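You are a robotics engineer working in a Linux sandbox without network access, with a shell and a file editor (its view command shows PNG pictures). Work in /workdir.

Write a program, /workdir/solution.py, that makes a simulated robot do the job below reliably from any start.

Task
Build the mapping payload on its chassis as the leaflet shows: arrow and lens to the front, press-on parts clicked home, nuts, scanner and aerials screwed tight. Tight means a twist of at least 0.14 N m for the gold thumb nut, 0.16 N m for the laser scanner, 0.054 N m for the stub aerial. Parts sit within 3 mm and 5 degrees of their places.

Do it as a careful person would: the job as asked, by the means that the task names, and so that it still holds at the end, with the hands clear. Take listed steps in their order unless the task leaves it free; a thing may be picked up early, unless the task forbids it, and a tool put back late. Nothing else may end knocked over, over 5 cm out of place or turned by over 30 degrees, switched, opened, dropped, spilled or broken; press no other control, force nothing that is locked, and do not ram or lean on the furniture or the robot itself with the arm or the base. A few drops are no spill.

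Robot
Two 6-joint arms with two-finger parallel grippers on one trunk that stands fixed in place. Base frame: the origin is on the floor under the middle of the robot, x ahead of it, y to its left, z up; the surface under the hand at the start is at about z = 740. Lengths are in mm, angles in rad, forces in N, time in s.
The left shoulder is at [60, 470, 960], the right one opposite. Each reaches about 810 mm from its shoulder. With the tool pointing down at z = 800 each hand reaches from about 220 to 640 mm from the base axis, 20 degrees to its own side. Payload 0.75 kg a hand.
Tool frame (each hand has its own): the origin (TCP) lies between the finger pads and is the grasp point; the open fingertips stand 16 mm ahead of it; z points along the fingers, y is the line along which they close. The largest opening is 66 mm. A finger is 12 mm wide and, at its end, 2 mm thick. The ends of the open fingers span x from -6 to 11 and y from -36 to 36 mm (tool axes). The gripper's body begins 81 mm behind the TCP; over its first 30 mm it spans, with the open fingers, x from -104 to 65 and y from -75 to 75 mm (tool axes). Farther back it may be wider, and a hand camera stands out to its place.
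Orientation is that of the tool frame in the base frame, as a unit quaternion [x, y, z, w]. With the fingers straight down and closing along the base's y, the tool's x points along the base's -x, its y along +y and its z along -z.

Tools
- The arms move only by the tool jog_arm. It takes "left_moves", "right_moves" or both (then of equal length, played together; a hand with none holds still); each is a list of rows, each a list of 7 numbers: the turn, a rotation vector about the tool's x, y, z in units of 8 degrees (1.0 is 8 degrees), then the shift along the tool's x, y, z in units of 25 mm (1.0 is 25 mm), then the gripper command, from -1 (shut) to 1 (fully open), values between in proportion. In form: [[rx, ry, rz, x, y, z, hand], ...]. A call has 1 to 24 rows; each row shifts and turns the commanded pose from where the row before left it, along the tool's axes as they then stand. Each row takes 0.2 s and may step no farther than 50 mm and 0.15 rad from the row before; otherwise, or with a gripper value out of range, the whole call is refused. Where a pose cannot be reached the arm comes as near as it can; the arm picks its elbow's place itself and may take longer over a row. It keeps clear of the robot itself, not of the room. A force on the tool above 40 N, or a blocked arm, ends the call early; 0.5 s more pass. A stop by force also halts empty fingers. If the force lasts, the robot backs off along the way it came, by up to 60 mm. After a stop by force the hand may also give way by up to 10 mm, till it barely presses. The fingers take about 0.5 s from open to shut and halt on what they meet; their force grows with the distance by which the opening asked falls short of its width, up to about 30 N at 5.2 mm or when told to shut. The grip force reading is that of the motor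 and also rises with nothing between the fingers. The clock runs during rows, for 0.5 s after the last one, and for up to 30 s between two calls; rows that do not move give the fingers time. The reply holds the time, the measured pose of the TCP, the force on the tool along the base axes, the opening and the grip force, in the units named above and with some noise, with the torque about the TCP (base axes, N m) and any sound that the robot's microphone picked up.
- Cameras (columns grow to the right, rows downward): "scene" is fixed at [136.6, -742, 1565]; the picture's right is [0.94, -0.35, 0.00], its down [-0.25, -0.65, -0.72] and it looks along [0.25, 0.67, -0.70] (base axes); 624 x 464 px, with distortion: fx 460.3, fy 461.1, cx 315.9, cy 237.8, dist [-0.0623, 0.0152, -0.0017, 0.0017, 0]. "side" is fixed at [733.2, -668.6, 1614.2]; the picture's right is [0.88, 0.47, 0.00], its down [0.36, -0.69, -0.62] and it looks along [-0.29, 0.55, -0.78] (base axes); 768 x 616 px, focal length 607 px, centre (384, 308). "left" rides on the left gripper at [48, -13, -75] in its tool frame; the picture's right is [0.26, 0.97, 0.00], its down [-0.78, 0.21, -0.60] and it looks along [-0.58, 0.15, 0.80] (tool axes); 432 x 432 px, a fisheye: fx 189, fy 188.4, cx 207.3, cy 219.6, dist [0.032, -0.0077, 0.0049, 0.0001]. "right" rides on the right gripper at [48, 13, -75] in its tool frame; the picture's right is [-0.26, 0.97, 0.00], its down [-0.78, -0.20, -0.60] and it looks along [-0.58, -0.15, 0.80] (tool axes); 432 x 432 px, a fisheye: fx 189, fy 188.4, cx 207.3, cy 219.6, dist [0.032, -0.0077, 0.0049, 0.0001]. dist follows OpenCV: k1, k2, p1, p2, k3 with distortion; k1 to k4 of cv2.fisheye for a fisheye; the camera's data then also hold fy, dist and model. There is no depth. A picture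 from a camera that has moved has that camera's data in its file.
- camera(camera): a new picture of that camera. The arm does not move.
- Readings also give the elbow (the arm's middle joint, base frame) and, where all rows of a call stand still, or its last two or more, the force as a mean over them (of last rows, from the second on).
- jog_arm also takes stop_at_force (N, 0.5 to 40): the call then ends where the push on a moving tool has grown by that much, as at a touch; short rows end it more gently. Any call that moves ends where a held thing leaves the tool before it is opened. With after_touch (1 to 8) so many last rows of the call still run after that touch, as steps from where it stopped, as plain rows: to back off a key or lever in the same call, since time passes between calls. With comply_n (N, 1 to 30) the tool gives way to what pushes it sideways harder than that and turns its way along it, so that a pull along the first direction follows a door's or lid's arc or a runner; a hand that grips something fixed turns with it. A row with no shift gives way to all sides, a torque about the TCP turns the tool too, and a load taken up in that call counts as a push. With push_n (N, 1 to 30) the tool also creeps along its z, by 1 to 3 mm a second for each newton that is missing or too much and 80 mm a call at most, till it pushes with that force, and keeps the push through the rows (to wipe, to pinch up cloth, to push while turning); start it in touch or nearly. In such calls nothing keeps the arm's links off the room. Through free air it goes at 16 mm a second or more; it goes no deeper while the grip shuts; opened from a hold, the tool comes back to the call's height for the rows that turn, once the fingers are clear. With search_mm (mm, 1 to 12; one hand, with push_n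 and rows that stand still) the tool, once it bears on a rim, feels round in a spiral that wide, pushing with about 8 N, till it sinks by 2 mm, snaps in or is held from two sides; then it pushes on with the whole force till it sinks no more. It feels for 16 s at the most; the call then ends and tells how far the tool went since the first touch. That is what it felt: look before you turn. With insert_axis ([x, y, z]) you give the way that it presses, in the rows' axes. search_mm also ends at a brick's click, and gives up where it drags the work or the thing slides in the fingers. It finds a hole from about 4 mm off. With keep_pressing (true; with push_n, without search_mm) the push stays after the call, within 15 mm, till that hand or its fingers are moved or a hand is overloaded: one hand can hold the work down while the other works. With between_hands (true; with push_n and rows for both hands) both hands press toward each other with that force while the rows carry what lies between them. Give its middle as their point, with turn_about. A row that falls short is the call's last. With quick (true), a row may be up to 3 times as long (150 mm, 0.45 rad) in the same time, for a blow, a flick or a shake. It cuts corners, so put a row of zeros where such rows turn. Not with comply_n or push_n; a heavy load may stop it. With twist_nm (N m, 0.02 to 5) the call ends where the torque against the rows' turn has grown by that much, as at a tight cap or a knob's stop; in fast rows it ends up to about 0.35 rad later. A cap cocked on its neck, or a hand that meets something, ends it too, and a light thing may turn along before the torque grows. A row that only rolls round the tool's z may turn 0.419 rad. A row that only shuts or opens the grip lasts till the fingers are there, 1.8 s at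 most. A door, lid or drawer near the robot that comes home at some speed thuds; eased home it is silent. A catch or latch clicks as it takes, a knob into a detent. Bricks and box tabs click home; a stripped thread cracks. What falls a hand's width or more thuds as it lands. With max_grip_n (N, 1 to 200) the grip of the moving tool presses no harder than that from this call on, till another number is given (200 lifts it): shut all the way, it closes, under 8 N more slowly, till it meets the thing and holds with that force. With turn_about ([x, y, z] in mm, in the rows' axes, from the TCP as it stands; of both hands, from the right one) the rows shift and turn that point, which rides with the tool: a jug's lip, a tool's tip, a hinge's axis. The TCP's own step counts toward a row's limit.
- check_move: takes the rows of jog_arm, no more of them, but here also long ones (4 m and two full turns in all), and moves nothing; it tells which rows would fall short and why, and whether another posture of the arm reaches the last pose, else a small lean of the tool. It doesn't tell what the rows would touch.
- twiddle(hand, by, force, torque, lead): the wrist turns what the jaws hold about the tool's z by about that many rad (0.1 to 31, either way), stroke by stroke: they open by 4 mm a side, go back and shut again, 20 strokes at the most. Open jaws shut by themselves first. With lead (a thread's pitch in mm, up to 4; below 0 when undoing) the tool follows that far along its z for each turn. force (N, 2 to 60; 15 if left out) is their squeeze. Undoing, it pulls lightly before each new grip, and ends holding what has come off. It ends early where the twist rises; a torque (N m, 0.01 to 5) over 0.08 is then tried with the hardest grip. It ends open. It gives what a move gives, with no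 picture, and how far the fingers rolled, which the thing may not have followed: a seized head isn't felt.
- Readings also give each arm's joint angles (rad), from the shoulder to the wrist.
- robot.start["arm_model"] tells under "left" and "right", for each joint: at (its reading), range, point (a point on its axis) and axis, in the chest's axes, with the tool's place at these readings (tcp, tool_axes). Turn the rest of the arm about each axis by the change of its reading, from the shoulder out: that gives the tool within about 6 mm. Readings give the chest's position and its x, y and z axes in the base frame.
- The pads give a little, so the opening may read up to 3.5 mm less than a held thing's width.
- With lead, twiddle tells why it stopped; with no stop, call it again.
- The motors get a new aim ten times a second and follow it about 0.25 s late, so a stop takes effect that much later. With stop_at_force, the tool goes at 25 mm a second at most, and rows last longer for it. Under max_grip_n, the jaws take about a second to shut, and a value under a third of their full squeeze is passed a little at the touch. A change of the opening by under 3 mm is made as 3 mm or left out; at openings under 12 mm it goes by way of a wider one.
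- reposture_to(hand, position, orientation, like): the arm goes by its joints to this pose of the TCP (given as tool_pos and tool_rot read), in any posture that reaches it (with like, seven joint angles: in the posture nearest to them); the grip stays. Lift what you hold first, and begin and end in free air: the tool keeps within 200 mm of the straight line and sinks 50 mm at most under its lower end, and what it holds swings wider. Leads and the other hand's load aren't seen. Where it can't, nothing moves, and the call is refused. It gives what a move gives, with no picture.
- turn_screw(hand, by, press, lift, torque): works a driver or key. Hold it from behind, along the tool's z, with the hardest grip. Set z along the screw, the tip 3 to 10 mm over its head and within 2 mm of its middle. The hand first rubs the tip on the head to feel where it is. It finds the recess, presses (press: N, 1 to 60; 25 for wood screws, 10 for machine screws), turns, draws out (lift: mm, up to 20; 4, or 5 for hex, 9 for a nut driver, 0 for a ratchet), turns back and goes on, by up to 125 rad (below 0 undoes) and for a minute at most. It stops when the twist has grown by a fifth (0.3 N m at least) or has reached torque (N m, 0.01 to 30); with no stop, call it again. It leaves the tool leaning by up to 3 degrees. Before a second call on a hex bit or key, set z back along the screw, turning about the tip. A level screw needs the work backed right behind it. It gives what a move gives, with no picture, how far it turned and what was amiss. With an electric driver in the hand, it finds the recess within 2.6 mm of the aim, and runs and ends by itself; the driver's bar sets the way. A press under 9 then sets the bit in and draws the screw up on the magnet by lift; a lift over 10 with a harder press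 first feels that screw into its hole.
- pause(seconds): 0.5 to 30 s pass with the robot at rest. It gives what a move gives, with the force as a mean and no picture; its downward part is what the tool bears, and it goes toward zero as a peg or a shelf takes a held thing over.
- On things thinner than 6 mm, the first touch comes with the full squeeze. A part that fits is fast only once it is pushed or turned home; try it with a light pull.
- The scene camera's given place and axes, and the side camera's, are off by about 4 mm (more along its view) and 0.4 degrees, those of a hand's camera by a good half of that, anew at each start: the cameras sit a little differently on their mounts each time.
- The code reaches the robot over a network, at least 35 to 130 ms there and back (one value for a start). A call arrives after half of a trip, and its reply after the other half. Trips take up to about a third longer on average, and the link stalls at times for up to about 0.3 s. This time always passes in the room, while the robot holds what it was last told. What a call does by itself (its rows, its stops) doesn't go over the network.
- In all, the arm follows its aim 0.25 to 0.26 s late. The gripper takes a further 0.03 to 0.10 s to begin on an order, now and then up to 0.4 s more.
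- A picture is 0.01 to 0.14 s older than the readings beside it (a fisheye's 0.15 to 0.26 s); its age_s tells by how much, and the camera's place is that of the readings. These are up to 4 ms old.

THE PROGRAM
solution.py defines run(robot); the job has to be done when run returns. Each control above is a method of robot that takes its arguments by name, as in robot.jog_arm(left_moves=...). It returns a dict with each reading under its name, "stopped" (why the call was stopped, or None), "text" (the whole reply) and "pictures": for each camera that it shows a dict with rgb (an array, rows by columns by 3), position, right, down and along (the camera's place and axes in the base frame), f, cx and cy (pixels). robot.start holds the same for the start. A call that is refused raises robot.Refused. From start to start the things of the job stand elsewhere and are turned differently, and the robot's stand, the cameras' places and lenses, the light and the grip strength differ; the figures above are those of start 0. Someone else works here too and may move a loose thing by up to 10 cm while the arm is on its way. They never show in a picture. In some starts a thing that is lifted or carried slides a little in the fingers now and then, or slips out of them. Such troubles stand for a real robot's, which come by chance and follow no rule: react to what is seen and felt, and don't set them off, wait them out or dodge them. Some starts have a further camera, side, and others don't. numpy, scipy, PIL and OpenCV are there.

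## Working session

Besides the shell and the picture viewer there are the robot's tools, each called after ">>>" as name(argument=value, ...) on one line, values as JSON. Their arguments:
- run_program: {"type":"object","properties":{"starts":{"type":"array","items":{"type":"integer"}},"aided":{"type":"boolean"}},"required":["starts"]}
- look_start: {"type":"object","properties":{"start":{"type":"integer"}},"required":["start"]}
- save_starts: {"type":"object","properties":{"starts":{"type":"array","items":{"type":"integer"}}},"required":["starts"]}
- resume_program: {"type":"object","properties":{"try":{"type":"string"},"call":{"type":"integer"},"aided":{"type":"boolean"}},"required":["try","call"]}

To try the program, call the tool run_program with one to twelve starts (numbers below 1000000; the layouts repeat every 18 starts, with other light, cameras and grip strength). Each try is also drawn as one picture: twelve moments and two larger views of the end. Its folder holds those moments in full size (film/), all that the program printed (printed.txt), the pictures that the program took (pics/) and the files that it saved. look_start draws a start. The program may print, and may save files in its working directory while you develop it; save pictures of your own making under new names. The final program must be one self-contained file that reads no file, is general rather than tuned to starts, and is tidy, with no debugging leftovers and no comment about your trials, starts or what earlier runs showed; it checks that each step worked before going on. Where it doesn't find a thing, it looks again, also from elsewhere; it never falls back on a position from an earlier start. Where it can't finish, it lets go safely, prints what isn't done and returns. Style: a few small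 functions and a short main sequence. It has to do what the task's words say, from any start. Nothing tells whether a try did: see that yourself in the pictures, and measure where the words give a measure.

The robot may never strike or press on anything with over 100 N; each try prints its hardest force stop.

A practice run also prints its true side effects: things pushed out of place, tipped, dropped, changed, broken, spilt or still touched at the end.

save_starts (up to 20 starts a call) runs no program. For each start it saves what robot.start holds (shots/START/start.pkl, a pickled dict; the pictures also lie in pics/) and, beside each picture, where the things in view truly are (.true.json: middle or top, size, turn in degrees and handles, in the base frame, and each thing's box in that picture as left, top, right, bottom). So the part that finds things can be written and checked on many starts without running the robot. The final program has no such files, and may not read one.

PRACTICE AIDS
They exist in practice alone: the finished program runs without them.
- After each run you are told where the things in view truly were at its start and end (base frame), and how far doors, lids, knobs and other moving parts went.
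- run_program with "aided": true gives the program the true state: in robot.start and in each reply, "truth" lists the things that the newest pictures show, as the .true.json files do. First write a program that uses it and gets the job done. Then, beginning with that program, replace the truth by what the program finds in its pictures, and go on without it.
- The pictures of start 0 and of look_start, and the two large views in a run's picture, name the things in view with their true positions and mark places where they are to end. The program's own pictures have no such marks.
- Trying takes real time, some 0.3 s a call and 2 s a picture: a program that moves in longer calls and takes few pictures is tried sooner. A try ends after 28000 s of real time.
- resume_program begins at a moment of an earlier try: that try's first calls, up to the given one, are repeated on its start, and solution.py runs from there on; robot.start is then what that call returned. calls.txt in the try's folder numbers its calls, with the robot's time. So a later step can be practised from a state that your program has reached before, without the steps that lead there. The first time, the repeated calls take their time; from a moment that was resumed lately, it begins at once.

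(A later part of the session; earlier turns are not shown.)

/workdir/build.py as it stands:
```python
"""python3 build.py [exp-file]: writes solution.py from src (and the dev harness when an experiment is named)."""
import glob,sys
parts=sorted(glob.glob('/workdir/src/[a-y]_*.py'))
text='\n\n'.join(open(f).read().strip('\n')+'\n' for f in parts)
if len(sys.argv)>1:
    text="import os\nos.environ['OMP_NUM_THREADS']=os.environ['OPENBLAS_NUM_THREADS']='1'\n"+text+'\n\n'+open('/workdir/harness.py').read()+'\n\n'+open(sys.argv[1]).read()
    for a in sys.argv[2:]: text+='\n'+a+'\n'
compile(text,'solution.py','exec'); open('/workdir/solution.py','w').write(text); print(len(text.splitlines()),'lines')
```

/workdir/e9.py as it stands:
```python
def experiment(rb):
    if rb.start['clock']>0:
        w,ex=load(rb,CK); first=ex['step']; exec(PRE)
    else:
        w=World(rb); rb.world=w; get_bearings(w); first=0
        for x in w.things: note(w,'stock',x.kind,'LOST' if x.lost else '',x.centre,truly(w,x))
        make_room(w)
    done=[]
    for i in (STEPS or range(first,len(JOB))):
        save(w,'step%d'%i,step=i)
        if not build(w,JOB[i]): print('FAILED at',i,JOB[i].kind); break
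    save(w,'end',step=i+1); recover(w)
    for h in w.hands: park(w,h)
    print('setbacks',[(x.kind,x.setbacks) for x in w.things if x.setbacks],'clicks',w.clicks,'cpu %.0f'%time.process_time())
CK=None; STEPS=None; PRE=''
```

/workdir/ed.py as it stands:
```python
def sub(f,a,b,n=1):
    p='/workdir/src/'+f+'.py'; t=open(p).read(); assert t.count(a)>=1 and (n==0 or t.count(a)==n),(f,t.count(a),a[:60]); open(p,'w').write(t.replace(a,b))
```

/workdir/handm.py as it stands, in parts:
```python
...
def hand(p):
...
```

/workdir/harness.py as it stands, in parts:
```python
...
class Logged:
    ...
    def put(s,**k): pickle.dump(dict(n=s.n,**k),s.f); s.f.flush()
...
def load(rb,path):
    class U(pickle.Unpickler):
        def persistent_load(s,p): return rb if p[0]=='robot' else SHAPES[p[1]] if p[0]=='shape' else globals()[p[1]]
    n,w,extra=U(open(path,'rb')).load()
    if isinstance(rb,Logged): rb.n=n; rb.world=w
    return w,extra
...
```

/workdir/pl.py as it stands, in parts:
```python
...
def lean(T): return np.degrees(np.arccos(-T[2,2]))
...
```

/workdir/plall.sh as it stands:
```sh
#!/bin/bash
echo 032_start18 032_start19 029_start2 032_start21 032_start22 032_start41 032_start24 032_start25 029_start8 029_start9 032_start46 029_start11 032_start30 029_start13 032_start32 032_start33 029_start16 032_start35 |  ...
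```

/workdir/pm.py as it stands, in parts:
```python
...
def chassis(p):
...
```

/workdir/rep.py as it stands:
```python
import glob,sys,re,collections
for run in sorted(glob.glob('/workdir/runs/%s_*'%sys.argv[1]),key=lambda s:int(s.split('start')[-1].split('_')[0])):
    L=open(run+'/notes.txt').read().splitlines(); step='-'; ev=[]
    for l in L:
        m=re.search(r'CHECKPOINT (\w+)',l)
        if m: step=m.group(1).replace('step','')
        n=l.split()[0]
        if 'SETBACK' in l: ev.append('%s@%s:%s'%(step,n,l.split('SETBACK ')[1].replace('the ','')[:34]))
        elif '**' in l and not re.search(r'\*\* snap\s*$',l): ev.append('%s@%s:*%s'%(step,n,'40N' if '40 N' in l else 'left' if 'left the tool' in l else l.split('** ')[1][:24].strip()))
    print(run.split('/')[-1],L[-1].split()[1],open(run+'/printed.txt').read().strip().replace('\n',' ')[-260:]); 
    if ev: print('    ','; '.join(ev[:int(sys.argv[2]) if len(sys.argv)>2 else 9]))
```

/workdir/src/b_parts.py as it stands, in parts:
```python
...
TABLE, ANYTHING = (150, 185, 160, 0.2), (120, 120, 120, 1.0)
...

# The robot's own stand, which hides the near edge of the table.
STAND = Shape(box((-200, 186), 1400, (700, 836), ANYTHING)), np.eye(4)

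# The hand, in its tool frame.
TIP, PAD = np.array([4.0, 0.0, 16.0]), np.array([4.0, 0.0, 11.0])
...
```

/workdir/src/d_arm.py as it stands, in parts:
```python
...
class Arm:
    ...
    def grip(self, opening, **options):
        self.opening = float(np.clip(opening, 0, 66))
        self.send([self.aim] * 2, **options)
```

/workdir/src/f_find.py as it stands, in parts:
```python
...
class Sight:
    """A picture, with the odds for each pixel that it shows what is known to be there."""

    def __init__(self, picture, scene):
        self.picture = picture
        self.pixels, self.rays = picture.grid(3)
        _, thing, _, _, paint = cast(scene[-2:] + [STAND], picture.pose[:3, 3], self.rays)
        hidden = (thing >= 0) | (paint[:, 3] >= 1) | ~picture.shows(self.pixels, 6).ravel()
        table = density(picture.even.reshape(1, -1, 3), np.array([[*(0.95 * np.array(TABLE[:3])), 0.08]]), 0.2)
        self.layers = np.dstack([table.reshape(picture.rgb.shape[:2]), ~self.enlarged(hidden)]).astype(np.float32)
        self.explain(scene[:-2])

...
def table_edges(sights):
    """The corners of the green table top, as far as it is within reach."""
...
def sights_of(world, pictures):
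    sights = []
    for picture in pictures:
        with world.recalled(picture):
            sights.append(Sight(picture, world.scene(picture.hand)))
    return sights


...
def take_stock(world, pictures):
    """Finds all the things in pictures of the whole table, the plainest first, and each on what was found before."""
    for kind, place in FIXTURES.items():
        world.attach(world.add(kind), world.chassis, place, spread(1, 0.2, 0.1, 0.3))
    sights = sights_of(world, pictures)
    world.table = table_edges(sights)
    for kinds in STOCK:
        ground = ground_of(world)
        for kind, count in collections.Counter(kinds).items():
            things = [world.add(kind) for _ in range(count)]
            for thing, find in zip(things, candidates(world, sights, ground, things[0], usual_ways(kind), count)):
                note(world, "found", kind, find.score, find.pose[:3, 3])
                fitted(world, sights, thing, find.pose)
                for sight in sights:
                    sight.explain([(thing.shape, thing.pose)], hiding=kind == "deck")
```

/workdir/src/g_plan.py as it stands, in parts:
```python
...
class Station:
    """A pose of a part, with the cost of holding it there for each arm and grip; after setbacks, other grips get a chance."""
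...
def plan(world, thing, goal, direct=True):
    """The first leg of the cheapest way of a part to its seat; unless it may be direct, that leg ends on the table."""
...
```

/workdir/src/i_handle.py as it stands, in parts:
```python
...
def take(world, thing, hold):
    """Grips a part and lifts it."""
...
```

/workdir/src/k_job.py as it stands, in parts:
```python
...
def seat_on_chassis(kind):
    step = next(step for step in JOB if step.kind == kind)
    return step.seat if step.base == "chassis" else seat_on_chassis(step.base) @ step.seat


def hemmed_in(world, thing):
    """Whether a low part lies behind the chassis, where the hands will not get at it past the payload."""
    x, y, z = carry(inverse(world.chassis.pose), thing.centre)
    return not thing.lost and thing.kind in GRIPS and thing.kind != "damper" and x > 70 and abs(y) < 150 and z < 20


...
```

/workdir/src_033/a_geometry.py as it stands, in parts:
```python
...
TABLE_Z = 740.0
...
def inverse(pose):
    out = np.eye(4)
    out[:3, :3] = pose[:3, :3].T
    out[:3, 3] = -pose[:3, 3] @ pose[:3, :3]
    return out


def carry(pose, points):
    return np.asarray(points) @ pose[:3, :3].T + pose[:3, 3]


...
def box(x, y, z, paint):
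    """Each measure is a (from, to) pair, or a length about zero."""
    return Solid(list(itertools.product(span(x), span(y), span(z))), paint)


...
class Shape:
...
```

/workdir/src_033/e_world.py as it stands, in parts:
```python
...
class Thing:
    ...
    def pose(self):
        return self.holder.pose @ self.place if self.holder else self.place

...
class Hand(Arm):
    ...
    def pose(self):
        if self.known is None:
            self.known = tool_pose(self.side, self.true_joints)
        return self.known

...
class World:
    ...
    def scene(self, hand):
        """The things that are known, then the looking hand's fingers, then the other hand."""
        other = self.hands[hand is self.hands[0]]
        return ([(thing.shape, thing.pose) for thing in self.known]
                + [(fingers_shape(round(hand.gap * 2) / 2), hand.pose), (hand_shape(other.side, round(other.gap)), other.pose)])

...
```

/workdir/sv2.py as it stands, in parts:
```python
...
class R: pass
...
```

```bash
cd /workdir && cat > p2.py <<'E'
from ed import sub
sub('b_parts.py','''# The robot's own stand, which hides the near edge of the table.
STAND = Shape(box((-200, 186), 1400, (700, 836), ANYTHING)), np.eye(4)

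''','''
def off_table(edge):
    """The robot's own stand, and the floor that shows between it and the near edge of the table."""
    return Shape(box((-200, 186), 1400, (700, 836), ANYTHING), box((-200, edge), 1400, (700, TABLE_Z), ANYTHING)), np.eye(4)


''')
sub('f_find.py','def __init__(self, picture, scene):','def __init__(self, picture, scene, edge=150):')
sub('f_find.py','scene[-2:] + [STAND]','scene[-2:] + [off_table(edge)]')
sub('f_find.py','sights.append(Sight(picture, world.scene(picture.hand)))','sights.append(Sight(picture, world.scene(picture.hand), world.table[0][0] if world.table else 150))')
sub('f_find.py','''    sights = sights_of(world, pictures)
    world.table = table_edges(sights)
''','''    world.table = table_edges(sights_of(world, pictures))
    sights = sights_of(world, pictures)
''')
E
python3 p2.py; grep -n "TABLE_Z =" src/*; python3 sv2.py 033_start3 033_start15 & python3 sv2.py 033_start6 033_start2; wait
```

```text
src/a_geometry.py:18:TABLE_Z = 740.0
6 L6 36s leaf [683  29]1
3 L3 36s leaf [799  36]-3; mark !![-259 -202    0]0
15 L15 33s leaf [668 -18]0
2 L2 37s leaf [678   3]0Traceback (most recent call last):
  File "/workdir/p2.py", line 2, in <module>
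    sub('b_parts.py','''# The robot's own stand, which hides the near edge of the table.
    ~~~^^^^^^^^^^^^^^^^^^^^^^^^^^^^^^^^^^^^^^^^^^^^^^^^^^^^^^^^^^^^^^^^^^^^^^^^^^^^^^^^^
    STAND = Shape(box((-200, 186), 1400, (700, 836), ANYTHING)), np.eye(4)
    ^^^^^^^^^^^^^^^^^^^^^^^^^^^^^^^^^^^^^^^^^^^^^^^^^^^^^^^^^^^^^^^^^^^^^^
    ...<6 lines>...
    
    
    ''')
    ^^^^
  File "/workdir/ed.py", line 2, in sub
    p='/workdir/src/'+f+'.py'; t=open(p).read(); assert t.count(a)>=1 and (n==0 or t.count(a)==n),(f,t.count(a),a[:60]); open(p,'w').write(t.replace(a,b))
                                 ~~~~^^^
FileNotFoundError: [Errno 2] No such file or directory: '/workdir/src/b_parts.py.py'
```

```bash
cd /workdir && sed -i "s/b_parts.py'/b_parts'/; s/f_find.py'/f_find'/" p2.py && python3 p2.py && (python3 sv2.py 033_start3 033_start15 & python3 sv2.py 033_start6 033_start2; wait); time ./plall.sh
```

```text
6 L6 33s leaf [683  29]1
3 L3 35s leaf [799  36]-3
15 L15 34s leaf [668 -18]0
2 L2 38s leaf [678   3]0
L0 4s aeri(320,0) r10>10 l20>20 =12; aeri(516,-355) r20>20 =9
L1 5s damp(296,-10) r10>10 l25>65 =9; aeri(260,-60) r5>5 l30>30 =15
L2 5s damp(296,70) l20>20 r30>60 =9; aeri(260,0) r1>0 l20>20 =12
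L3 5s damp(250,-4) r10>10 l25>65 =9; deck(360,0) l34>55 r35>35 =9; nut(320,0) r10>10 l30>30 =11; scan(556,-438) r40>40 =9; aeri(260,-60) r5>5 l35>35 =15; aeri(570,-354) r40>40 =12
L4 5s damp(289,-80) l20>20 r25>65 =9; nut(300,0) r0>0 l10>10 =9; aeri(320,0) r10>10 l25>25 =13; aeri(526,-353) r20>20 =9
L5 4s aeri(260,0) r1>0 l20>20 =12
L6 6s damp(270,-156) l40>40 r25>65 =11; aeri(260,0) r1>0 l10>10 =10
L7 5s aeri(473,-298) r25>25 =9
L8 6s aeri(476,-302) r25>25 =9
L9 7s damp(315,209) l30>30 l25>65 =10; damp(311,194) l30>30 l25>65 =10; damp(730,302) l45>45 =9; scan(260,0) r0>0 l15>15 =9; aeri(320,0) r10>10 l15>15 =11; aeri(524,-307) r30>30 =11
L10 5s fan(340,120) l40>40 l40>40 =25; nut(320,-60) r10>10 l30>30 =11; scan(396,-438) r45>45 =9; aeri(280,-60) r10>10 l40>40 =15; aeri(580,-348) r40>40 =13
L11 5s damp(504,430) l40>40 l30>60 =10
L12 5s came(393,-149) r50>50 r40>50 =14; aeri(320,0) r10>10 l20>20 =12; aeri(524,-351) r20>20 =9
L13 4s aeri(260,0) r0>0 l20>20 =12
L14 5s damp(335,-111) l35>35 r25>65 =11; aeri(320,0) r10>10 l20>20 =12
L15 6s damp(300,-80) l15>15 l40>50 r20>20 =10; aeri(260,0) r0>0 l20>20 =12
L16 6s damp(317,-10) l25>25 l25>65 =9; damp(252,167) l25>25 l25>65 =9; nut(530,-322) r40>40 =9; aeri(260,-60) r5>5 l45>45 =19; aeri(569,-408) r30>30 =10
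L17 5s nut(504,-292) r40>40 =9; aeri(260,-60) r6>5 l45>45 =18; aeri(574,-402) r30>30 =10
real	0m50.882s
user	1m36.307s
sys	0m1.014s
```

```bash
cd /workdir && cat > q7.py <<'E'
from pl import *
for f in sorted(glob.glob('v/w_*.pkl'),key=lambda f:int(f.split('start')[1][:-4])%18):
    w=load(R(),f)[0]; out=[]
    for x in w.things:
        if hemmed_in(w,x):
            leg=plan(w,x,Station(w,x,w.chassis.pose@seat_on_chassis(x.kind),8),direct=False)
            out.append('%s rel%s cost %.1f %s lean %.0f -> %s'%(x.kind,np.int32(carry(inverse(w.chassis.pose),x.centre)),leg.cost,leg.take.hand.side,lean(leg.take.part@leg.take.grip.pose),np.int32(leg.put.part[:2,3])))
            if np.isfinite(leg.cost): x.place=leg.put.part
    print('L%d'%(int(f.split('start')[1][:-4])%18),'; '.join(out))
E
python3 q7.py
```

```text
L0 
L1 
L2 
L3 
L4 
L5 marker rel[119  79  10] cost 4.3 left lean 35 -> [440 440]
L6 marker rel[150 -76  10] cost 4.4 right lean 35 -> [300  40]
L7 heat sink rel[140 101   8] cost 3.9 left lean 25 -> [420 400]
L8 board rel[118  71   7] cost 5.0 left lean 15 -> [260 180]; marker rel[140 -31  10] cost 5.0 left lean 40 -> [340 120]
L9 
L10 fan rel[112  97   5] cost 23.6 left lean 40 -> [460 280]
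L11 fan rel[125 119   4] cost 4.9 right lean 30 -> [300 -80]; marker rel[176 -54   9] cost 4.1 right lean 20 -> [300   0]
L12 camera rel[113 -19  10] cost 11.0 right lean 50 -> [ 392 -169]; marker rel[139 -78  10] cost 5.1 right lean 40 -> [300   0]
L13 marker rel[172 -29  10] cost 5.4 right lean 30 -> [ 240 -160]
L14 
L15 marker rel[119 -70  10] cost 4.0 right lean 25 -> [240   0]
L16 
L17 
```

```bash
cd /workdir && python3 - <<'E'
from ed import sub
sub('k_job','''                if np.isfinite(leg.cost):
                    take''','''                if 8 < leg.cost < np.inf:
                    take''')
sub('k_job','"""Brings the parts that would get hemmed in to open spots of the table."""','"""Brings the parts that are hard to get at behind the chassis to open spots, before the payload makes that worse."""')
E
python3 build.py e9.py
```

```text
2377 lines
```

>>> run_program(starts=[73,75,61,66,68,69,58,59,62,65,67,70], aided=true)

```text
start 73: the program ran to its end; ended at 2683 s after 1728 calls; force stops 0; side effects: none; picture: runs/034_start73/film.png
truly, at the start (base frame, mm): sensor deck middle [564.0, 70.0, 779.0], turned -6.0 degrees; red heat sink middle [469.0, 446.0, 749.0], turned 113.0 degrees; orange motion sensor middle [430.0, 233.0, 750.0], turned 6.0 degrees; blue bridge middle [377.0, -148.0, 767.0], turned 67.0 degrees; blue damper middle [384.0, -50.0, 748.0], turned -142.0 degrees; blue damper middle [436.0, 357.0, 748.0], turned -174.0 degrees; blue damper middle [349.0, 279.0, 748.0], turned -82.0 degrees; blue damper middle [364.0, 103.0, 748.0], turned 94.0 degrees; computer board middle [685.0, 318.0, 748.0], turned 123.0 degrees; small fan middle [524.0, 155.0, 746.0], turned -169.0 degrees; white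 camera middle [673.0, -276.0, 751.0], turned 106.0 degrees; gold thumb nut middle [557.0, -258.0, 746.0], turned -92.0 degrees; gold thumb nut middle [338.0, -292.0, 746.0], turned -78.0 degrees; laser scanner middle [489.0, -527.0, 766.0], turned -106.0 degrees; red data drive middle [350.0, -382.0, 746.0], turned 132.0 degrees; stub aerial middle [522.0, -351.0, 787.0], turned -90.0 degrees
truly, at the end (base frame, mm): sensor deck middle [505.0, -50.0, 814.0], turned -90.0 degrees; red heat sink middle [505.0, -51.0, 805.0], turned 90.0 degrees; orange motion sensor middle [505.0, 28.0, 796.0], turned -90.0 degrees; blue bridge middle [505.0, -51.0, 813.0], turned -90.0 degrees; blue damper middle [524.0, 46.0, 777.0], turned 41.0 degrees; blue damper middle [486.0, -146.0, 777.0], turned -6.0 degrees; blue damper middle [524.0, -146.0, 777.0], turned 9.0 degrees; blue damper middle [486.0, 46.0, 777.0], turned 133.0 degrees; computer board middle [505.0, -50.0, 795.0], turned 90.0 degrees; small fan middle [505.0, -51.0, 816.0], turned 180.0 degrees; white camera middle [497.0, -128.0, 801.0], turned -89.0 degrees; gold thumb nut middle [505.0, -106.0, 839.0], turned 36.0 degrees; gold thumb nut middle [505.0, 6.0, 839.0], turned 2.0 degrees; laser scanner middle [505.0, -51.0, 858.0], turned -95.0 degrees; red data drive middle [451.0, -50.0, 788.0], turned 90.0 degrees; stub aerial middle [563.0, 12.0, 810.0], turned 179.0 degrees
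setbacks [('deck', 2), ('camera', 1)] clicks 0 cpu 130

start 75: the program ran to its end; ended at 3071 s after 2025 calls; force stops 0; side effects: none; picture: runs/034_start75/film.png
truly, at the start (base frame, mm): sensor deck middle [699.0, 217.0, 780.0], turned -103.0 degrees; red heat sink middle [425.0, 143.0, 749.0], turned 92.0 degrees; orange motion sensor middle [593.0, 242.0, 750.0], turned -127.0 degrees; blue bridge middle [638.0, -205.0, 767.0], turned 111.0 degrees; blue damper middle [388.0, 247.0, 748.0], turned 62.0 degrees; blue damper middle [373.0, 75.0, 748.0], turned -79.0 degrees; blue damper middle [349.0, 8.0, 748.0], turned 141.0 degrees; blue damper middle [449.0, -40.0, 748.0], turned 56.0 degrees; computer board middle [494.0, 253.0, 748.0], turned -99.0 degrees; small fan middle [440.0, 472.0, 746.0], turned 31.0 degrees; white camera middle [411.0, -291.0, 751.0], turned 78.0 degrees; gold thumb nut middle [483.0, -237.0, 746.0], turned -118.0 degrees; gold thumb nut middle [461.0, -389.0, 746.0], turned -91.0 degrees; laser scanner middle [558.0, -437.0, 766.0], turned -92.0 degrees; red data drive middle [394.0, -182.0, 746.0], turned 173.0 degrees; stub aerial middle [572.0, -301.0, 787.0], turned -90.0 degrees
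truly, at the end (base frame, mm): sensor deck middle [555.0, 0.0, 814.0], turned -90.0 degrees; red heat sink middle [555.0, 0.0, 805.0], turned 90.0 degrees; orange motion sensor middle [555.0, 79.0, 796.0], turned -90.0 degrees; blue bridge middle [555.0, 0.0, 813.0], turned -90.0 degrees; blue damper middle [536.0, -96.0, 777.0], turned 167.0 degrees; blue damper middle [536.0, 96.0, 777.0], turned -161.0 degrees; blue damper middle [574.0, -96.0, 777.0], turned -98.0 degrees; blue damper middle [574.0, 96.0, 777.0], turned 106.0 degrees; computer board middle [555.0, 0.0, 795.0], turned -90.0 degrees; small fan middle [555.0, 0.0, 816.0], turned 90.0 degrees; white camera middle [547.0, -78.0, 801.0], turned -90.0 degrees; gold thumb nut middle [555.0, 56.0, 839.0], turned 160.0 degrees; gold thumb nut middle [555.0, -56.0, 839.0], turned -152.0 degrees; laser scanner middle [555.0, 0.0, 858.0], turned -92.0 degrees; red data drive middle [501.0, 0.0, 788.0], turned 90.0 degrees; stub aerial middle [613.0, 62.0, 810.0], turned -165.0 degrees
setbacks [('deck', 1), ('aerial', 1), ('nut', 1), ('marker', 1)] clicks 0 cpu 140

start 61: the program ran to its end; ended at 2683 s after 1681 calls; force stops 0; side effects: none; picture: runs/034_start61/film.png
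truly, at the start (base frame, mm): sensor deck middle [599.0, 397.0, 779.0], turned 92.0 degrees; red heat sink middle [595.0, 152.0, 749.0], turned 77.0 degrees; orange motion sensor middle [415.0, 222.0, 750.0], turned -8.0 degrees; blue bridge middle [583.0, -105.0, 767.0], turned -150.0 degrees; blue damper middle [305.0, 509.0, 748.0], turned -104.0 degrees; blue damper middle [397.0, 508.0, 748.0], turned -32.0 degrees; blue damper middle [511.0, 536.0, 748.0], turned -68.0 degrees; blue damper middle [574.0, 222.0, 748.0], turned -179.0 degrees; computer board middle [334.0, 294.0, 748.0], turned -140.0 degrees; small fan middle [472.0, 262.0, 746.0], turned -124.0 degrees; white camera middle [685.0, -231.0, 751.0], turned -100.0 degrees; gold thumb nut middle [443.0, -147.0, 746.0], turned -96.0 degrees; gold thumb nut middle [353.0, -288.0, 746.0], turned -122.0 degrees; laser scanner middle [446.0, -405.0, 766.0], turned -61.0 degrees; red data drive middle [315.0, -18.0, 746.0], turned 169.0 degrees; stub aerial middle [472.0, -251.0, 787.0], turned -90.0 degrees
truly, at the end (base frame, mm): sensor deck middle [455.0, 51.0, 814.0], turned -90.0 degrees; red heat sink middle [455.0, 50.0, 805.0], turned 90.0 degrees; orange motion sensor middle [454.0, 130.0, 796.0], turned -90.0 degrees; blue bridge middle [455.0, 50.0, 813.0], turned -90.0 degrees; blue damper middle [474.0, -46.0, 777.0], turned -100.0 degrees; blue damper middle [436.0, 146.0, 777.0], turned 108.0 degrees; blue damper middle [436.0, -46.0, 777.0], turned 94.0 degrees; blue damper middle [474.0, 146.0, 777.0], turned 73.0 degrees; computer board middle [455.0, 51.0, 795.0], turned -90.0 degrees; small fan middle [455.0, 50.0, 816.0], turned 90.0 degrees; white camera middle [447.0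, -28.0, 801.0], turned -89.0 degrees; gold thumb nut middle [455.0, 107.0, 839.0], turned 164.0 degrees; gold thumb nut middle [455.0, -5.0, 839.0], turned 119.0 degrees; laser scanner middle [455.0, 50.0, 858.0], turned 28.0 degrees; red data drive middle [401.0, 50.0, 788.0], turned 90.0 degrees; stub aerial middle [513.0, 112.0, 810.0], turned 103.0 degrees
setbacks [('damper', 1), ('damper', 1)] clicks 0 cpu 124

start 66: the program ran to its end; ended at 2825 s after 1874 calls; force stops 0; side effects: none; picture: runs/034_start66/film.png
truly, at the start (base frame, mm): sensor deck middle [626.0, 202.0, 783.0], turned 64.0 degrees; red heat sink middle [279.0, 225.0, 749.0], turned 36.0 degrees; orange motion sensor middle [484.0, 281.0, 750.0], turned 94.0 degrees; blue bridge middle [624.0, -292.0, 767.0], turned 17.0 degrees; blue damper middle [377.0, 121.0, 748.0], turned 7.0 degrees; blue damper middle [396.0, 29.0, 748.0], turned 29.0 degrees; blue damper middle [445.0, 424.0, 748.0], turned -117.0 degrees; blue damper middle [422.0, 207.0, 748.0], turned -93.0 degrees; computer board middle [385.0, -100.0, 748.0], turned 3.0 degrees; small fan middle [318.0, 452.0, 746.0], turned -38.0 degrees; white camera middle [620.0, -19.0, 751.0], turned -116.0 degrees; gold thumb nut middle [429.0, -223.0, 746.0], turned -94.0 degrees; gold thumb nut middle [398.0, -362.0, 746.0], turned -122.0 degrees; laser scanner middle [502.0, -434.0, 766.0], turned -72.0 degrees; red data drive middle [293.0, -157.0, 746.0], turned -11.0 degrees; stub aerial middle [522.0, -301.0, 787.0], turned -90.0 degrees
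truly, at the end (base frame, mm): sensor deck middle [505.0, 0.0, 814.0], turned -90.0 degrees; red heat sink middle [505.0, 0.0, 805.0], turned 90.0 degrees; orange motion sensor middle [505.0, 79.0, 796.0], turned -90.0 degrees; blue bridge middle [505.0, 0.0, 813.0], turned 90.0 degrees; blue damper middle [524.0, 96.0, 777.0], turned 123.0 degrees; blue damper middle [524.0, -96.0, 777.0], turned -62.0 degrees; blue damper middle [486.0, -96.0, 777.0], turned 74.0 degrees; blue damper middle [486.0, 96.0, 777.0], turned 89.0 degrees; computer board middle [505.0, 0.0, 795.0], turned 90.0 degrees; small fan middle [505.0, 0.0, 816.0], turned 0.0 degrees; white camera middle [497.0, -78.0, 801.0], turned -89.0 degrees; gold thumb nut middle [505.0, 56.0, 839.0], turned -177.0 degrees; gold thumb nut middle [505.0, -56.0, 839.0], turned 157.0 degrees; laser scanner middle [505.0, 0.0, 858.0], turned -60.0 degrees; red data drive middle [451.0, 0.0, 788.0], turned 90.0 degrees; stub aerial middle [563.0, 62.0, 810.0], turned -41.0 degrees
setbacks [('heat sink', 2), ('drive', 1), ('damper', 1), ('nut', 1)] clicks 0 cpu 144

start 68: the program ran to its end; ended at 2647 s after 1700 calls; force stops 0; side effects: none; picture: runs/034_start68/film.png
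truly, at the start (base frame, mm): sensor deck middle [673.0, 316.0, 780.0], turned -32.0 degrees; red heat sink middle [316.0, 362.0, 749.0], turned -98.0 degrees; orange motion sensor middle [526.0, 204.0, 750.0], turned 75.0 degrees; blue bridge middle [623.0, -327.0, 767.0], turned 66.0 degrees; blue damper middle [561.0, 162.0, 748.0], turned -164.0 degrees; blue damper middle [655.0, 94.0, 748.0], turned 123.0 degrees; blue damper middle [509.0, 277.0, 748.0], turned -53.0 degrees; blue damper middle [389.0, 51.0, 748.0], turned 58.0 degrees; computer board middle [312.0, 239.0, 748.0], turned -165.0 degrees; small fan middle [324.0, 54.0, 746.0], turned -18.0 degrees; white camera middle [349.0, -14.0, 751.0], turned -127.0 degrees; gold thumb nut middle [369.0, -181.0, 746.0], turned -78.0 degrees; gold thumb nut middle [464.0, -406.0, 746.0], turned -92.0 degrees; laser scanner middle [396.0, -419.0, 766.0], turned -100.0 degrees; red data drive middle [395.0, -288.0, 746.0], turned 102.0 degrees; stub aerial middle [522.0, -301.0, 787.0], turned -90.0 degrees
truly, at the end (base frame, mm): sensor deck middle [505.0, 0.0, 814.0], turned -90.0 degrees; red heat sink middle [505.0, 0.0, 805.0], turned 90.0 degrees; orange motion sensor middle [505.0, 79.0, 796.0], turned -90.0 degrees; blue bridge middle [506.0, 0.0, 813.0], turned 90.0 degrees; blue damper middle [524.0, 96.0, 777.0], turned 74.0 degrees; blue damper middle [486.0, -96.0, 777.0], turned 46.0 degrees; blue damper middle [524.0, -96.0, 777.0], turned 141.0 degrees; blue damper middle [486.0, 96.0, 777.0], turned 106.0 degrees; computer board middle [505.0, 0.0, 795.0], turned -90.0 degrees; small fan middle [505.0, 0.0, 816.0], turned 0.0 degrees; white camera middle [497.0, -78.0, 801.0],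 turned -89.0 degrees; gold thumb nut middle [505.0, -56.0, 839.0], turned 170.0 degrees; gold thumb nut middle [505.0, 56.0, 839.0], turned -86.0 degrees; laser scanner middle [506.0, 0.0, 858.0], turned -114.0 degrees; red data drive middle [451.0, 0.0, 788.0], turned 91.0 degrees; stub aerial middle [563.0, 62.0, 810.0], turned -168.0 degrees
setbacks [('aerial', 1), ('damper', 1)] clicks 0 cpu 123

start 69: the program ran to its end; ended at 2648 s after 1702 calls; force stops 0; side effects: none; picture: runs/034_start69/film.png
truly, at the start (base frame, mm): sensor deck middle [602.0, 95.0, 771.0], turned 80.0 degrees; red heat sink middle [570.0, 364.0, 749.0], turned -95.0 degrees; orange motion sensor middle [388.0, 282.0, 750.0], turned 8.0 degrees; blue bridge middle [457.0, -257.0, 767.0], turned -116.0 degrees; blue damper middle [397.0, 199.0, 748.0], turned 132.0 degrees; blue damper middle [327.0, 19.0, 748.0], turned 173.0 degrees; blue damper middle [608.0, 255.0, 748.0], turned 147.0 degrees; blue damper middle [471.0, 404.0, 748.0], turned 108.0 degrees; computer board middle [272.0, 420.0, 748.0], turned 168.0 degrees; small fan middle [216.0, 297.0, 746.0], turned -149.0 degrees; white camera middle [495.0, -467.0, 751.0], turned -89.0 degrees; gold thumb nut middle [273.0, -314.0, 746.0], turned -18.0 degrees; gold thumb nut middle [399.0, -364.0, 746.0], turned -92.0 degrees; laser scanner middle [298.0, -415.0, 766.0], turned -124.0 degrees; red data drive middle [355.0, -246.0, 746.0], turned 56.0 degrees; stub aerial middle [472.0, -351.0, 787.0], turned -90.0 degrees
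truly, at the end (base frame, mm): sensor deck middle [455.0, -50.0, 814.0], turned -90.0 degrees; red heat sink middle [455.0, -50.0, 805.0], turned -90.0 degrees; orange motion sensor middle [456.0, 29.0, 796.0], turned -90.0 degrees; blue bridge middle [455.0, -51.0, 813.0], turned 90.0 degrees; blue damper middle [436.0, 46.0, 777.0], turned 156.0 degrees; blue damper middle [474.0, 46.0, 777.0], turned 120.0 degrees; blue damper middle [474.0, -146.0, 777.0], turned -58.0 degrees; blue damper middle [436.0, -146.0, 777.0], turned 148.0 degrees; computer board middle [455.0, -50.0, 795.0], turned -90.0 degrees; small fan middle [455.0, -50.0, 816.0], turned -90.0 degrees; white camera middle [447.0, -128.0, 801.0], turned -89.0 degrees; gold thumb nut middle [455.0, 6.0, 839.0], turned -100.0 degrees; gold thumb nut middle [455.0, -106.0, 839.0], turned 29.0 degrees; laser scanner middle [455.0, -51.0, 858.0], turned 43.0 degrees; red data drive middle [401.0, -50.0, 788.0], turned 91.0 degrees; stub aerial middle [513.0, 12.0, 810.0], turned -137.0 degrees
setbacks [('aerial', 1), ('damper', 1), ('marker', 1)] clicks 0 cpu 125

start 58: the program ran to its end; ended at 2766 s after 1813 calls; force stops 0; side effects: none; picture: runs/034_start58/film.png
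truly, at the start (base frame, mm): sensor deck middle [601.0, 413.0, 780.0], turned 104.0 degrees; red heat sink middle [299.0, 46.0, 749.0], turned -67.0 degrees; orange motion sensor middle [433.0, 177.0, 750.0], turned 42.0 degrees; blue bridge middle [605.0, -198.0, 767.0], turned 15.0 degrees; blue damper middle [248.0, 115.0, 748.0], turned 93.0 degrees; blue damper middle [383.0, 193.0, 748.0], turned -128.0 degrees; blue damper middle [474.0, 162.0, 748.0], turned -79.0 degrees; blue damper middle [353.0, -23.0, 748.0], turned 70.0 degrees; computer board middle [421.0, 278.0, 748.0], turned 91.0 degrees; small fan middle [433.0, 360.0, 746.0], turned 145.0 degrees; white camera middle [292.0, -371.0, 751.0], turned 159.0 degrees; gold thumb nut middle [573.0, -291.0, 746.0], turned -115.0 degrees; gold thumb nut middle [437.0, -343.0, 746.0], turned -127.0 degrees; laser scanner middle [556.0, -424.0, 766.0], turned -93.0 degrees; red data drive middle [474.0, -166.0, 746.0], turned 43.0 degrees; stub aerial middle [522.0, -301.0, 787.0], turned -90.0 degrees
truly, at the end (base frame, mm): sensor deck middle [505.0, 0.0, 814.0], turned -90.0 degrees; red heat sink middle [505.0, 1.0, 805.0], turned -90.0 degrees; orange motion sensor middle [505.0, 79.0, 796.0], turned -90.0 degrees; blue bridge middle [505.0, 1.0, 813.0], turned 90.0 degrees; blue damper middle [486.0, -96.0, 777.0], turned -105.0 degrees; blue damper middle [486.0, 96.0, 777.0], turned 104.0 degrees; blue damper middle [524.0, 96.0, 777.0], turned 137.0 degrees; blue damper middle [524.0, -96.0, 777.0], turned -86.0 degrees; computer board middle [505.0, 0.0, 795.0], turned 90.0 degrees; small fan middle [505.0, 1.0, 816.0], turned 0.0 degrees; white camera middle [497.0, -78.0, 801.0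], turned -89.0 degrees; gold thumb nut middle [505.0, -56.0, 839.0], turned 29.0 degrees; gold thumb nut middle [505.0, 56.0, 839.0], turned -172.0 degrees; laser scanner middle [505.0, 1.0, 858.0], turned -81.0 degrees; red data drive middle [451.0, 0.0, 788.0], turned 90.0 degrees; stub aerial middle [563.0, 62.0, 810.0], turned -32.0 degrees
setbacks [('deck', 1), ('scanner', 1), ('aerial', 1), ('nut', 1)] clicks 0 cpu 129

start 59: the program ran to its end; ended at 2533 s after 1619 calls; force stops 0; side effects: none; picture: runs/034_start59/film.png
truly, at the start (base frame, mm): sensor deck middle [631.0, 209.0, 774.0], turned -177.0 degrees; red heat sink middle [307.0, 165.0, 749.0], turned -165.0 degrees; orange motion sensor middle [383.0, 324.0, 750.0], turned -22.0 degrees; blue bridge middle [580.0, -388.0, 767.0], turned 177.0 degrees; blue damper middle [563.0, 376.0, 748.0], turned -157.0 degrees; blue damper middle [479.0, 286.0, 748.0], turned 4.0 degrees; blue damper middle [353.0, 283.0, 748.0], turned 11.0 degrees; blue damper middle [286.0, -111.0, 748.0], turned -52.0 degrees; computer board middle [304.0, 4.0, 748.0], turned -106.0 degrees; small fan middle [591.0, 463.0, 746.0], turned 144.0 degrees; white camera middle [547.0, -208.0, 751.0], turned 30.0 degrees; gold thumb nut middle [431.0, -270.0, 746.0], turned -97.0 degrees; gold thumb nut middle [337.0, -372.0, 746.0], turned -96.0 degrees; laser scanner middle [496.0, -502.0, 766.0], turned -126.0 degrees; red data drive middle [373.0, -248.0, 746.0], turned 0.0 degrees; stub aerial middle [472.0, -351.0, 787.0], turned -90.0 degrees
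truly, at the end (base frame, mm): sensor deck middle [455.0, -50.0, 814.0], turned -90.0 degrees; red heat sink middle [455.0, -51.0, 805.0], turned -91.0 degrees; orange motion sensor middle [455.0, 29.0, 796.0], turned -90.0 degrees; blue bridge middle [455.0, -50.0, 813.0], turned -90.0 degrees; blue damper middle [436.0, -146.0, 777.0], turned 149.0 degrees; blue damper middle [474.0, 46.0, 777.0], turned 102.0 degrees; blue damper middle [474.0, -146.0, 777.0], turned -133.0 degrees; blue damper middle [436.0, 46.0, 777.0], turned -175.0 degrees; computer board middle [455.0, -50.0, 795.0], turned -91.0 degrees; small fan middle [455.0, -51.0, 816.0], turned -1.0 degrees; white camera middle [447.0, -129.0, 801.0], turned -89.0 degrees; gold thumb nut middle [455.0, 6.0, 839.0], turned 180.0 degrees; gold thumb nut middle [455.0, -106.0, 839.0], turned -4.0 degrees; laser scanner middle [455.0, -50.0, 858.0], turned 51.0 degrees; red data drive middle [401.0, -50.0, 788.0], turned 90.0 degrees; stub aerial middle [513.0, 12.0, 810.0], turned -160.0 degrees
setbacks [('nut', 1)] clicks 0 cpu 120

start 62: the program ran to its end; ended at 2570 s after 1707 calls; force stops 0; side effects: none; picture: runs/034_start62/film.png
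truly, at the start (base frame, mm): sensor deck middle [528.0, 402.0, 783.0], turned 92.0 degrees; red heat sink middle [423.0, 346.0, 749.0], turned 40.0 degrees; orange motion sensor middle [342.0, 450.0, 750.0], turned -161.0 degrees; blue bridge middle [714.0, -198.0, 767.0], turned 96.0 degrees; blue damper middle [421.0, 257.0, 748.0], turned -148.0 degrees; blue damper middle [316.0, 79.0, 748.0], turned 31.0 degrees; blue damper middle [345.0, -62.0, 748.0], turned 153.0 degrees; blue damper middle [337.0, 28.0, 748.0], turned -119.0 degrees; computer board middle [573.0, 122.0, 748.0], turned -62.0 degrees; small fan middle [629.0, 325.0, 746.0], turned 52.0 degrees; white camera middle [585.0, -204.0, 751.0], turned -148.0 degrees; gold thumb nut middle [437.0, -113.0, 746.0], turned -77.0 degrees; gold thumb nut middle [534.0, -326.0, 746.0], turned 24.0 degrees; laser scanner middle [331.0, -317.0, 766.0], turned -115.0 degrees; red data drive middle [411.0, -196.0, 746.0], turned -174.0 degrees; stub aerial middle [472.0, -251.0, 787.0], turned -90.0 degrees
truly, at the end (base frame, mm): sensor deck middle [455.0, 50.0, 814.0], turned -90.0 degrees; red heat sink middle [455.0, 50.0, 805.0], turned 90.0 degrees; orange motion sensor middle [455.0, 129.0, 796.0], turned -91.0 degrees; blue bridge middle [455.0, 50.0, 813.0], turned -90.0 degrees; blue damper middle [436.0, -46.0, 777.0], turned -144.0 degrees; blue damper middle [474.0, 146.0, 777.0], turned 91.0 degrees; blue damper middle [474.0, -46.0, 777.0], turned -91.0 degrees; blue damper middle [436.0, 146.0, 777.0], turned 139.0 degrees; computer board middle [455.0, 50.0, 795.0], turned -90.0 degrees; small fan middle [455.0, 50.0, 816.0], turned 0.0 degrees; white camera middle [447.0, -28.0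, 801.0], turned -90.0 degrees; gold thumb nut middle [455.0, -6.0, 839.0], turned -128.0 degrees; gold thumb nut middle [455.0, 106.0, 839.0], turned -166.0 degrees; laser scanner middle [455.0, 50.0, 858.0], turned -103.0 degrees; red data drive middle [401.0, 50.0, 788.0], turned 91.0 degrees; stub aerial middle [513.0, 112.0, 810.0], turned 70.0 degrees
setbacks [('damper', 1), ('nut', 1)] clicks 0 cpu 130

start 65: the program ran to its end; ended at 1590 s after 1030 calls; force stops 4, the hardest at 40 N; side effects: none; picture: runs/034_start65/film.png
truly, at the start (base frame, mm): sensor deck middle [619.0, 170.0, 780.0], turned -42.0 degrees; red heat sink middle [431.0, 30.0, 749.0], turned 9.0 degrees; orange motion sensor middle [290.0, 63.0, 750.0], turned -26.0 degrees; blue bridge middle [604.0, -391.0, 767.0], turned -54.0 degrees; blue damper middle [293.0, 105.0, 748.0], turned 20.0 degrees; blue damper middle [523.0, -2.0, 748.0], turned -64.0 degrees; blue damper middle [410.0, 141.0, 748.0], turned 70.0 degrees; blue damper middle [288.0, -199.0, 748.0], turned 160.0 degrees; computer board middle [357.0, 254.0, 748.0], turned 120.0 degrees; small fan middle [580.0, -31.0, 746.0], turned -50.0 degrees; white camera middle [510.0, -599.0, 751.0], turned 90.0 degrees; gold thumb nut middle [302.0, -407.0, 746.0], turned -58.0 degrees; gold thumb nut middle [438.0, -390.0, 746.0], turned -84.0 degrees; laser scanner middle [333.0, -478.0, 766.0], turned -96.0 degrees; red data drive middle [389.0, -356.0, 746.0], turned 6.0 degrees; stub aerial middle [472.0, -451.0, 787.0], turned -90.0 degrees
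truly, at the end (base frame, mm): sensor deck middle [278.0, -92.0, 775.0], turned 43.0 degrees; red heat sink middle [278.0, -92.0, 767.0], turned -137.0 degrees; orange motion sensor middle [222.0, -148.0, 758.0], turned 43.0 degrees; blue bridge middle [277.0, -92.0, 775.0], turned -137.0 degrees; blue damper middle [436.0, -246.0, 777.0], turned -60.0 degrees; blue damper middle [474.0, -54.0, 777.0], turned 86.0 degrees; blue damper middle [436.0, -54.0, 777.0], turned 139.0 degrees; blue damper middle [474.0, -246.0, 777.0], turned -102.0 degrees; computer board middle [280.0, -94.0, 757.0], turned 43.0 degrees; small fan middle [277.0, -91.0, 778.0], turned 134.0 degrees; white camera middle [341.0, -45.0, 764.0], turned 43.0 degrees; gold thumb nut middle [302.0, -407.0, 746.0], turned -58.0 degrees; gold thumb nut middle [316.0, -51.0, 800.0], turned -167.0 degrees; laser scanner middle [333.0, -478.0, 766.0], turned -96.0 degrees; red data drive middle [389.0, -356.0, 746.0], turned 6.0 degrees; stub aerial middle [472.0, -451.0, 787.0], turned -90.0 degrees
 line 1667, in look
    return [(world.fit_load if thing and thing.holder else world.fit)(picture, thing) for thing in things]
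            ~~~~~~~~~~~~~~~~~~~~~~~~~~~~~~~~~~~~~~~~~~~~~~~~~~~~~~~~~^^^^^^^^^^^^^^^^
  File "solution.py", line 2321, in _logfit
    before=(thing or pic.hand).pose.copy(); cam0=w.camera_pose(pic.hand); w.surprise=-1; q=_fit(w,pic,thing,*a,**k)
                                                                                           ~~~~^^^^^^^^^^^^^^^^^^^^
  File "solution.py", line 970, in fit
    index = self.known.index(thing) if thing else len(scene) - 2
            ~~~~~~~~~~~~~~~~^^^^^^^
ValueError: <<run_path>.Thing object at 0x7f1d20c437f0> is not in list

start 67: the program ran to its end; ended at 2297 s after 1506 calls; force stops 0; side effects: none; picture: runs/034_start67/film.png
truly, at the start (base frame, mm): sensor deck middle [550.0, 235.0, 783.0], turned -90.0 degrees; red heat sink middle [338.0, -56.0, 749.0], turned 63.0 degrees; orange motion sensor middle [445.0, 420.0, 750.0], turned -5.0 degrees; blue bridge middle [567.0, -165.0, 767.0], turned -82.0 degrees; blue damper middle [324.0, 86.0, 748.0], turned -132.0 degrees; blue damper middle [366.0, 208.0, 748.0], turned 82.0 degrees; blue damper middle [399.0, 131.0, 748.0], turned -154.0 degrees; blue damper middle [405.0, 242.0, 748.0], turned 54.0 degrees; computer board middle [375.0, 358.0, 748.0], turned 178.0 degrees; small fan middle [268.0, 323.0, 746.0], turned -15.0 degrees; white camera middle [354.0, -249.0, 751.0], turned -6.0 degrees; gold thumb nut middle [445.0, -278.0, 746.0], turned -61.0 degrees; gold thumb nut middle [318.0, -296.0, 746.0], turned -119.0 degrees; laser scanner middle [283.0, -470.0, 766.0], turned 91.0 degrees; red data drive middle [469.0, -587.0, 746.0], turned -63.0 degrees; stub aerial middle [472.0, -351.0, 787.0], turned -90.0 degrees
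truly, at the end (base frame, mm): sensor deck middle [455.0, -50.0, 814.0], turned -90.0 degrees; red heat sink middle [455.0, -50.0, 805.0], turned 90.0 degrees; orange motion sensor middle [455.0, 29.0, 796.0], turned -90.0 degrees; blue bridge middle [455.0, -50.0, 813.0], turned -90.0 degrees; blue damper middle [436.0, 46.0, 777.0], turned -179.0 degrees; blue damper middle [474.0, -146.0, 777.0], turned -105.0 degrees; blue damper middle [474.0, 46.0, 777.0], turned 165.0 degrees; blue damper middle [436.0, -146.0, 777.0], turned 125.0 degrees; computer board middle [455.0, -50.0, 795.0], turned -90.0 degrees; small fan middle [455.0, -50.0, 816.0], turned 90.0 degrees; white camera middle [447.0, -128.0, 801.0], turned -89.0 degrees; gold thumb nut middle [455.0, 6.0, 839.0], turned -7.0 degrees; gold thumb nut middle [455.0, -106.0, 839.0], turned 58.0 degrees; laser scanner middle [455.0, -50.0, 858.0], turned -108.0 degrees; red data drive middle [401.0, -50.0, 788.0], turned 90.0 degrees; stub aerial middle [513.0, 12.0, 810.0], turned -137.0 degrees
setbacks [] clicks 0 cpu 109

start 70: the program ran to its end; ended at 3063 s after 2050 calls; force stops 1, the hardest at 40 N; side effects: none; picture: runs/034_start70/film.png
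truly, at the start (base frame, mm): sensor deck middle [731.0, 248.0, 777.0], turned -10.0 degrees; red heat sink middle [412.0, 366.0, 749.0], turned 50.0 degrees; orange motion sensor middle [522.0, 331.0, 750.0], turned 124.0 degrees; blue bridge middle [683.0, -146.0, 767.0], turned -48.0 degrees; blue damper middle [439.0, 225.0, 748.0], turned 5.0 degrees; blue damper middle [463.0, 71.0, 748.0], turned -76.0 degrees; blue damper middle [588.0, 131.0, 748.0], turned -137.0 degrees; blue damper middle [615.0, 410.0, 748.0], turned 115.0 degrees; computer board middle [383.0, 80.0, 748.0], turned 167.0 degrees; small fan middle [522.0, 421.0, 746.0], turned -117.0 degrees; white camera middle [725.0, -330.0, 751.0], turned -89.0 degrees; gold thumb nut middle [533.0, -318.0, 746.0], turned -80.0 degrees; gold thumb nut middle [534.0, -395.0, 746.0], turned -112.0 degrees; laser scanner middle [402.0, -397.0, 766.0], turned 28.0 degrees; red data drive middle [642.0, -264.0, 746.0], turned -130.0 degrees; stub aerial middle [572.0, -351.0, 787.0], turned -90.0 degrees
truly, at the end (base frame, mm): sensor deck middle [555.0, -50.0, 814.0], turned -90.0 degrees; red heat sink middle [555.0, -50.0, 805.0], turned 90.0 degrees; orange motion sensor middle [555.0, 29.0, 796.0], turned -90.0 degrees; blue bridge middle [555.0, -50.0, 813.0], turned -90.0 degrees; blue damper middle [574.0, -146.0, 777.0], turned 129.0 degrees; blue damper middle [536.0, 46.0, 777.0], turned -179.0 degrees; blue damper middle [574.0, 46.0, 777.0], turned 139.0 degrees; blue damper middle [536.0, -146.0, 777.0], turned -17.0 degrees; computer board middle [555.0, -50.0, 795.0], turned 90.0 degrees; small fan middle [555.0, -50.0, 816.0], turned -90.0 degrees; white camera middle [547.0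, -128.0, 801.0], turned -90.0 degrees; gold thumb nut middle [555.0, -106.0, 839.0], turned -20.0 degrees; gold thumb nut middle [555.0, 6.0, 839.0], turned -46.0 degrees; laser scanner middle [555.0, -50.0, 858.0], turned 160.0 degrees; red data drive middle [501.0, -50.0, 788.0], turned 90.0 degrees; stub aerial middle [613.0, 12.0, 811.0], turned 118.0 degrees
FAILED at 17 aerial
setbacks [('scanner', 3), ('aerial', 6), ('aerial', 2), ('nut', 1), ('nut', 2)] clicks 0 cpu 143
```

```bash
cd /workdir && python3 rep.py 034; grep -n "CHECKPOINT" runs/034_start65/notes.txt | tail -3
```

```text
034_start58 2755s setbacks [('deck', 1), ('scanner', 1), ('aerial', 1), ('nut', 1)] clicks 0 cpu 129
     4@367:*left; 4@367:deck slipped out of fingers; 12@1036:fingers do not get round nut; 13@1226:fingers do not get round scanner; 17@1511:fingers do not get round aerial
034_start59 2521s setbacks [('nut', 1)] clicks 0 cpu 120
     11@865:fingers do not get round nut
034_start61 2672s setbacks [('damper', 1), ('damper', 1)] clicks 0 cpu 124
     1@193:damper lies askew in fingers; 2@266:damper lies askew in fingers
034_start62 2560s setbacks [('damper', 1), ('nut', 1)] clicks 0 cpu 130
     0@160:damper lies askew in fingers; 12@1017:nut is not where it was
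034_start65 1589s                          ~~~~^^^^^^^^^^^^^^^^^^^^   File "solution.py", line 970, in fit     index = self.known.index(thing) if thing else len(scene) - 2             ~~~~~~~~~~~~~~~~^^^^^^^ ValueError: <<run_path>.Thing object at 0x7f1d20c437f0> is not in list
     12@938:*left; 12@938:nut slipped out of fingers; 12@972:*40N; 12@972:right arm was held up; 12@978:*40N; 12@982:*40N; 12@986:*40N; 12@997:nut is not where it was; 12@1028:*None stopped in row 10 (
034_start66 2811s setbacks [('heat sink', 2), ('drive', 1), ('damper', 1), ('nut', 1)] clicks 0 cpu 144
     0@192:damper lies askew in fingers; 6@514:*left; 6@514:heat sink slipped out of fingers; 6@543:*left; 6@543:heat sink slipped out of fingers; 11@800:*left; 11@800:nut slipped out of fingers; 14@1391:*left; 14@1391:drive slipped out of fingers
034_start67 2285s setbacks [] clicks 0 cpu 109
034_start68 2635s setbacks [('aerial', 1), ('damper', 1)] clicks 0 cpu 123
     2@222:damper lies askew in fingers; 17@1359:aerial has left its thread
034_start69 2634s setbacks [('aerial', 1), ('damper', 1), ('marker', 1)] clicks 0 cpu 125
     2@278:damper is not where it was; 15@1232:fingers do not get round marker; 18@1643:aerial does not get tight
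034_start70 3058s FAILED at 17 aerial setbacks [('scanner', 3), ('aerial', 6), ('aerial', 2), ('nut', 1), ('nut', 2)] clicks 0 cpu 143
     7@645:*pop; 11@983:fingers do not get round nut; 12@1186:fingers do not get round nut; 12@1234:fingers do not get round nut; 13@1449:fingers do not get round scanner; 13@1467:fingers do not get round scanner; 13@1485:fingers do not get round scanner; 17@1823:fingers do not get round aerial; 17@1833:left arm was held up
034_start73 2670s setbacks [('deck', 2), ('camera', 1)] clicks 0 cpu 130
     4@355:left arm was held up; 4@356:*None stopped in row 8 (l; 4@359:*None stopped in row 6 (l; 4@360:*None stopped in row 7 (l; 4@363:*None stopped in row 6 (l; 4@364:*None stopped in row 6 (l; 4@382:there is no way to grip deck; 8@599:fingers do not get round camera
034_start75 3062s setbacks [('deck', 1), ('aerial', 1), ('nut', 1), ('marker', 1)] clicks 0 cpu 140
     4@376:*left; 4@376:deck slipped out of fingers; 12@1158:fingers do not get round nut; 15@1530:marker does not click; 17@1737:fingers do not get round aerial
285:639 940s CHECKPOINT step10 call 639
310:694 1008s CHECKPOINT step11 call 694
383:858 1304s CHECKPOINT step12 call 858
```

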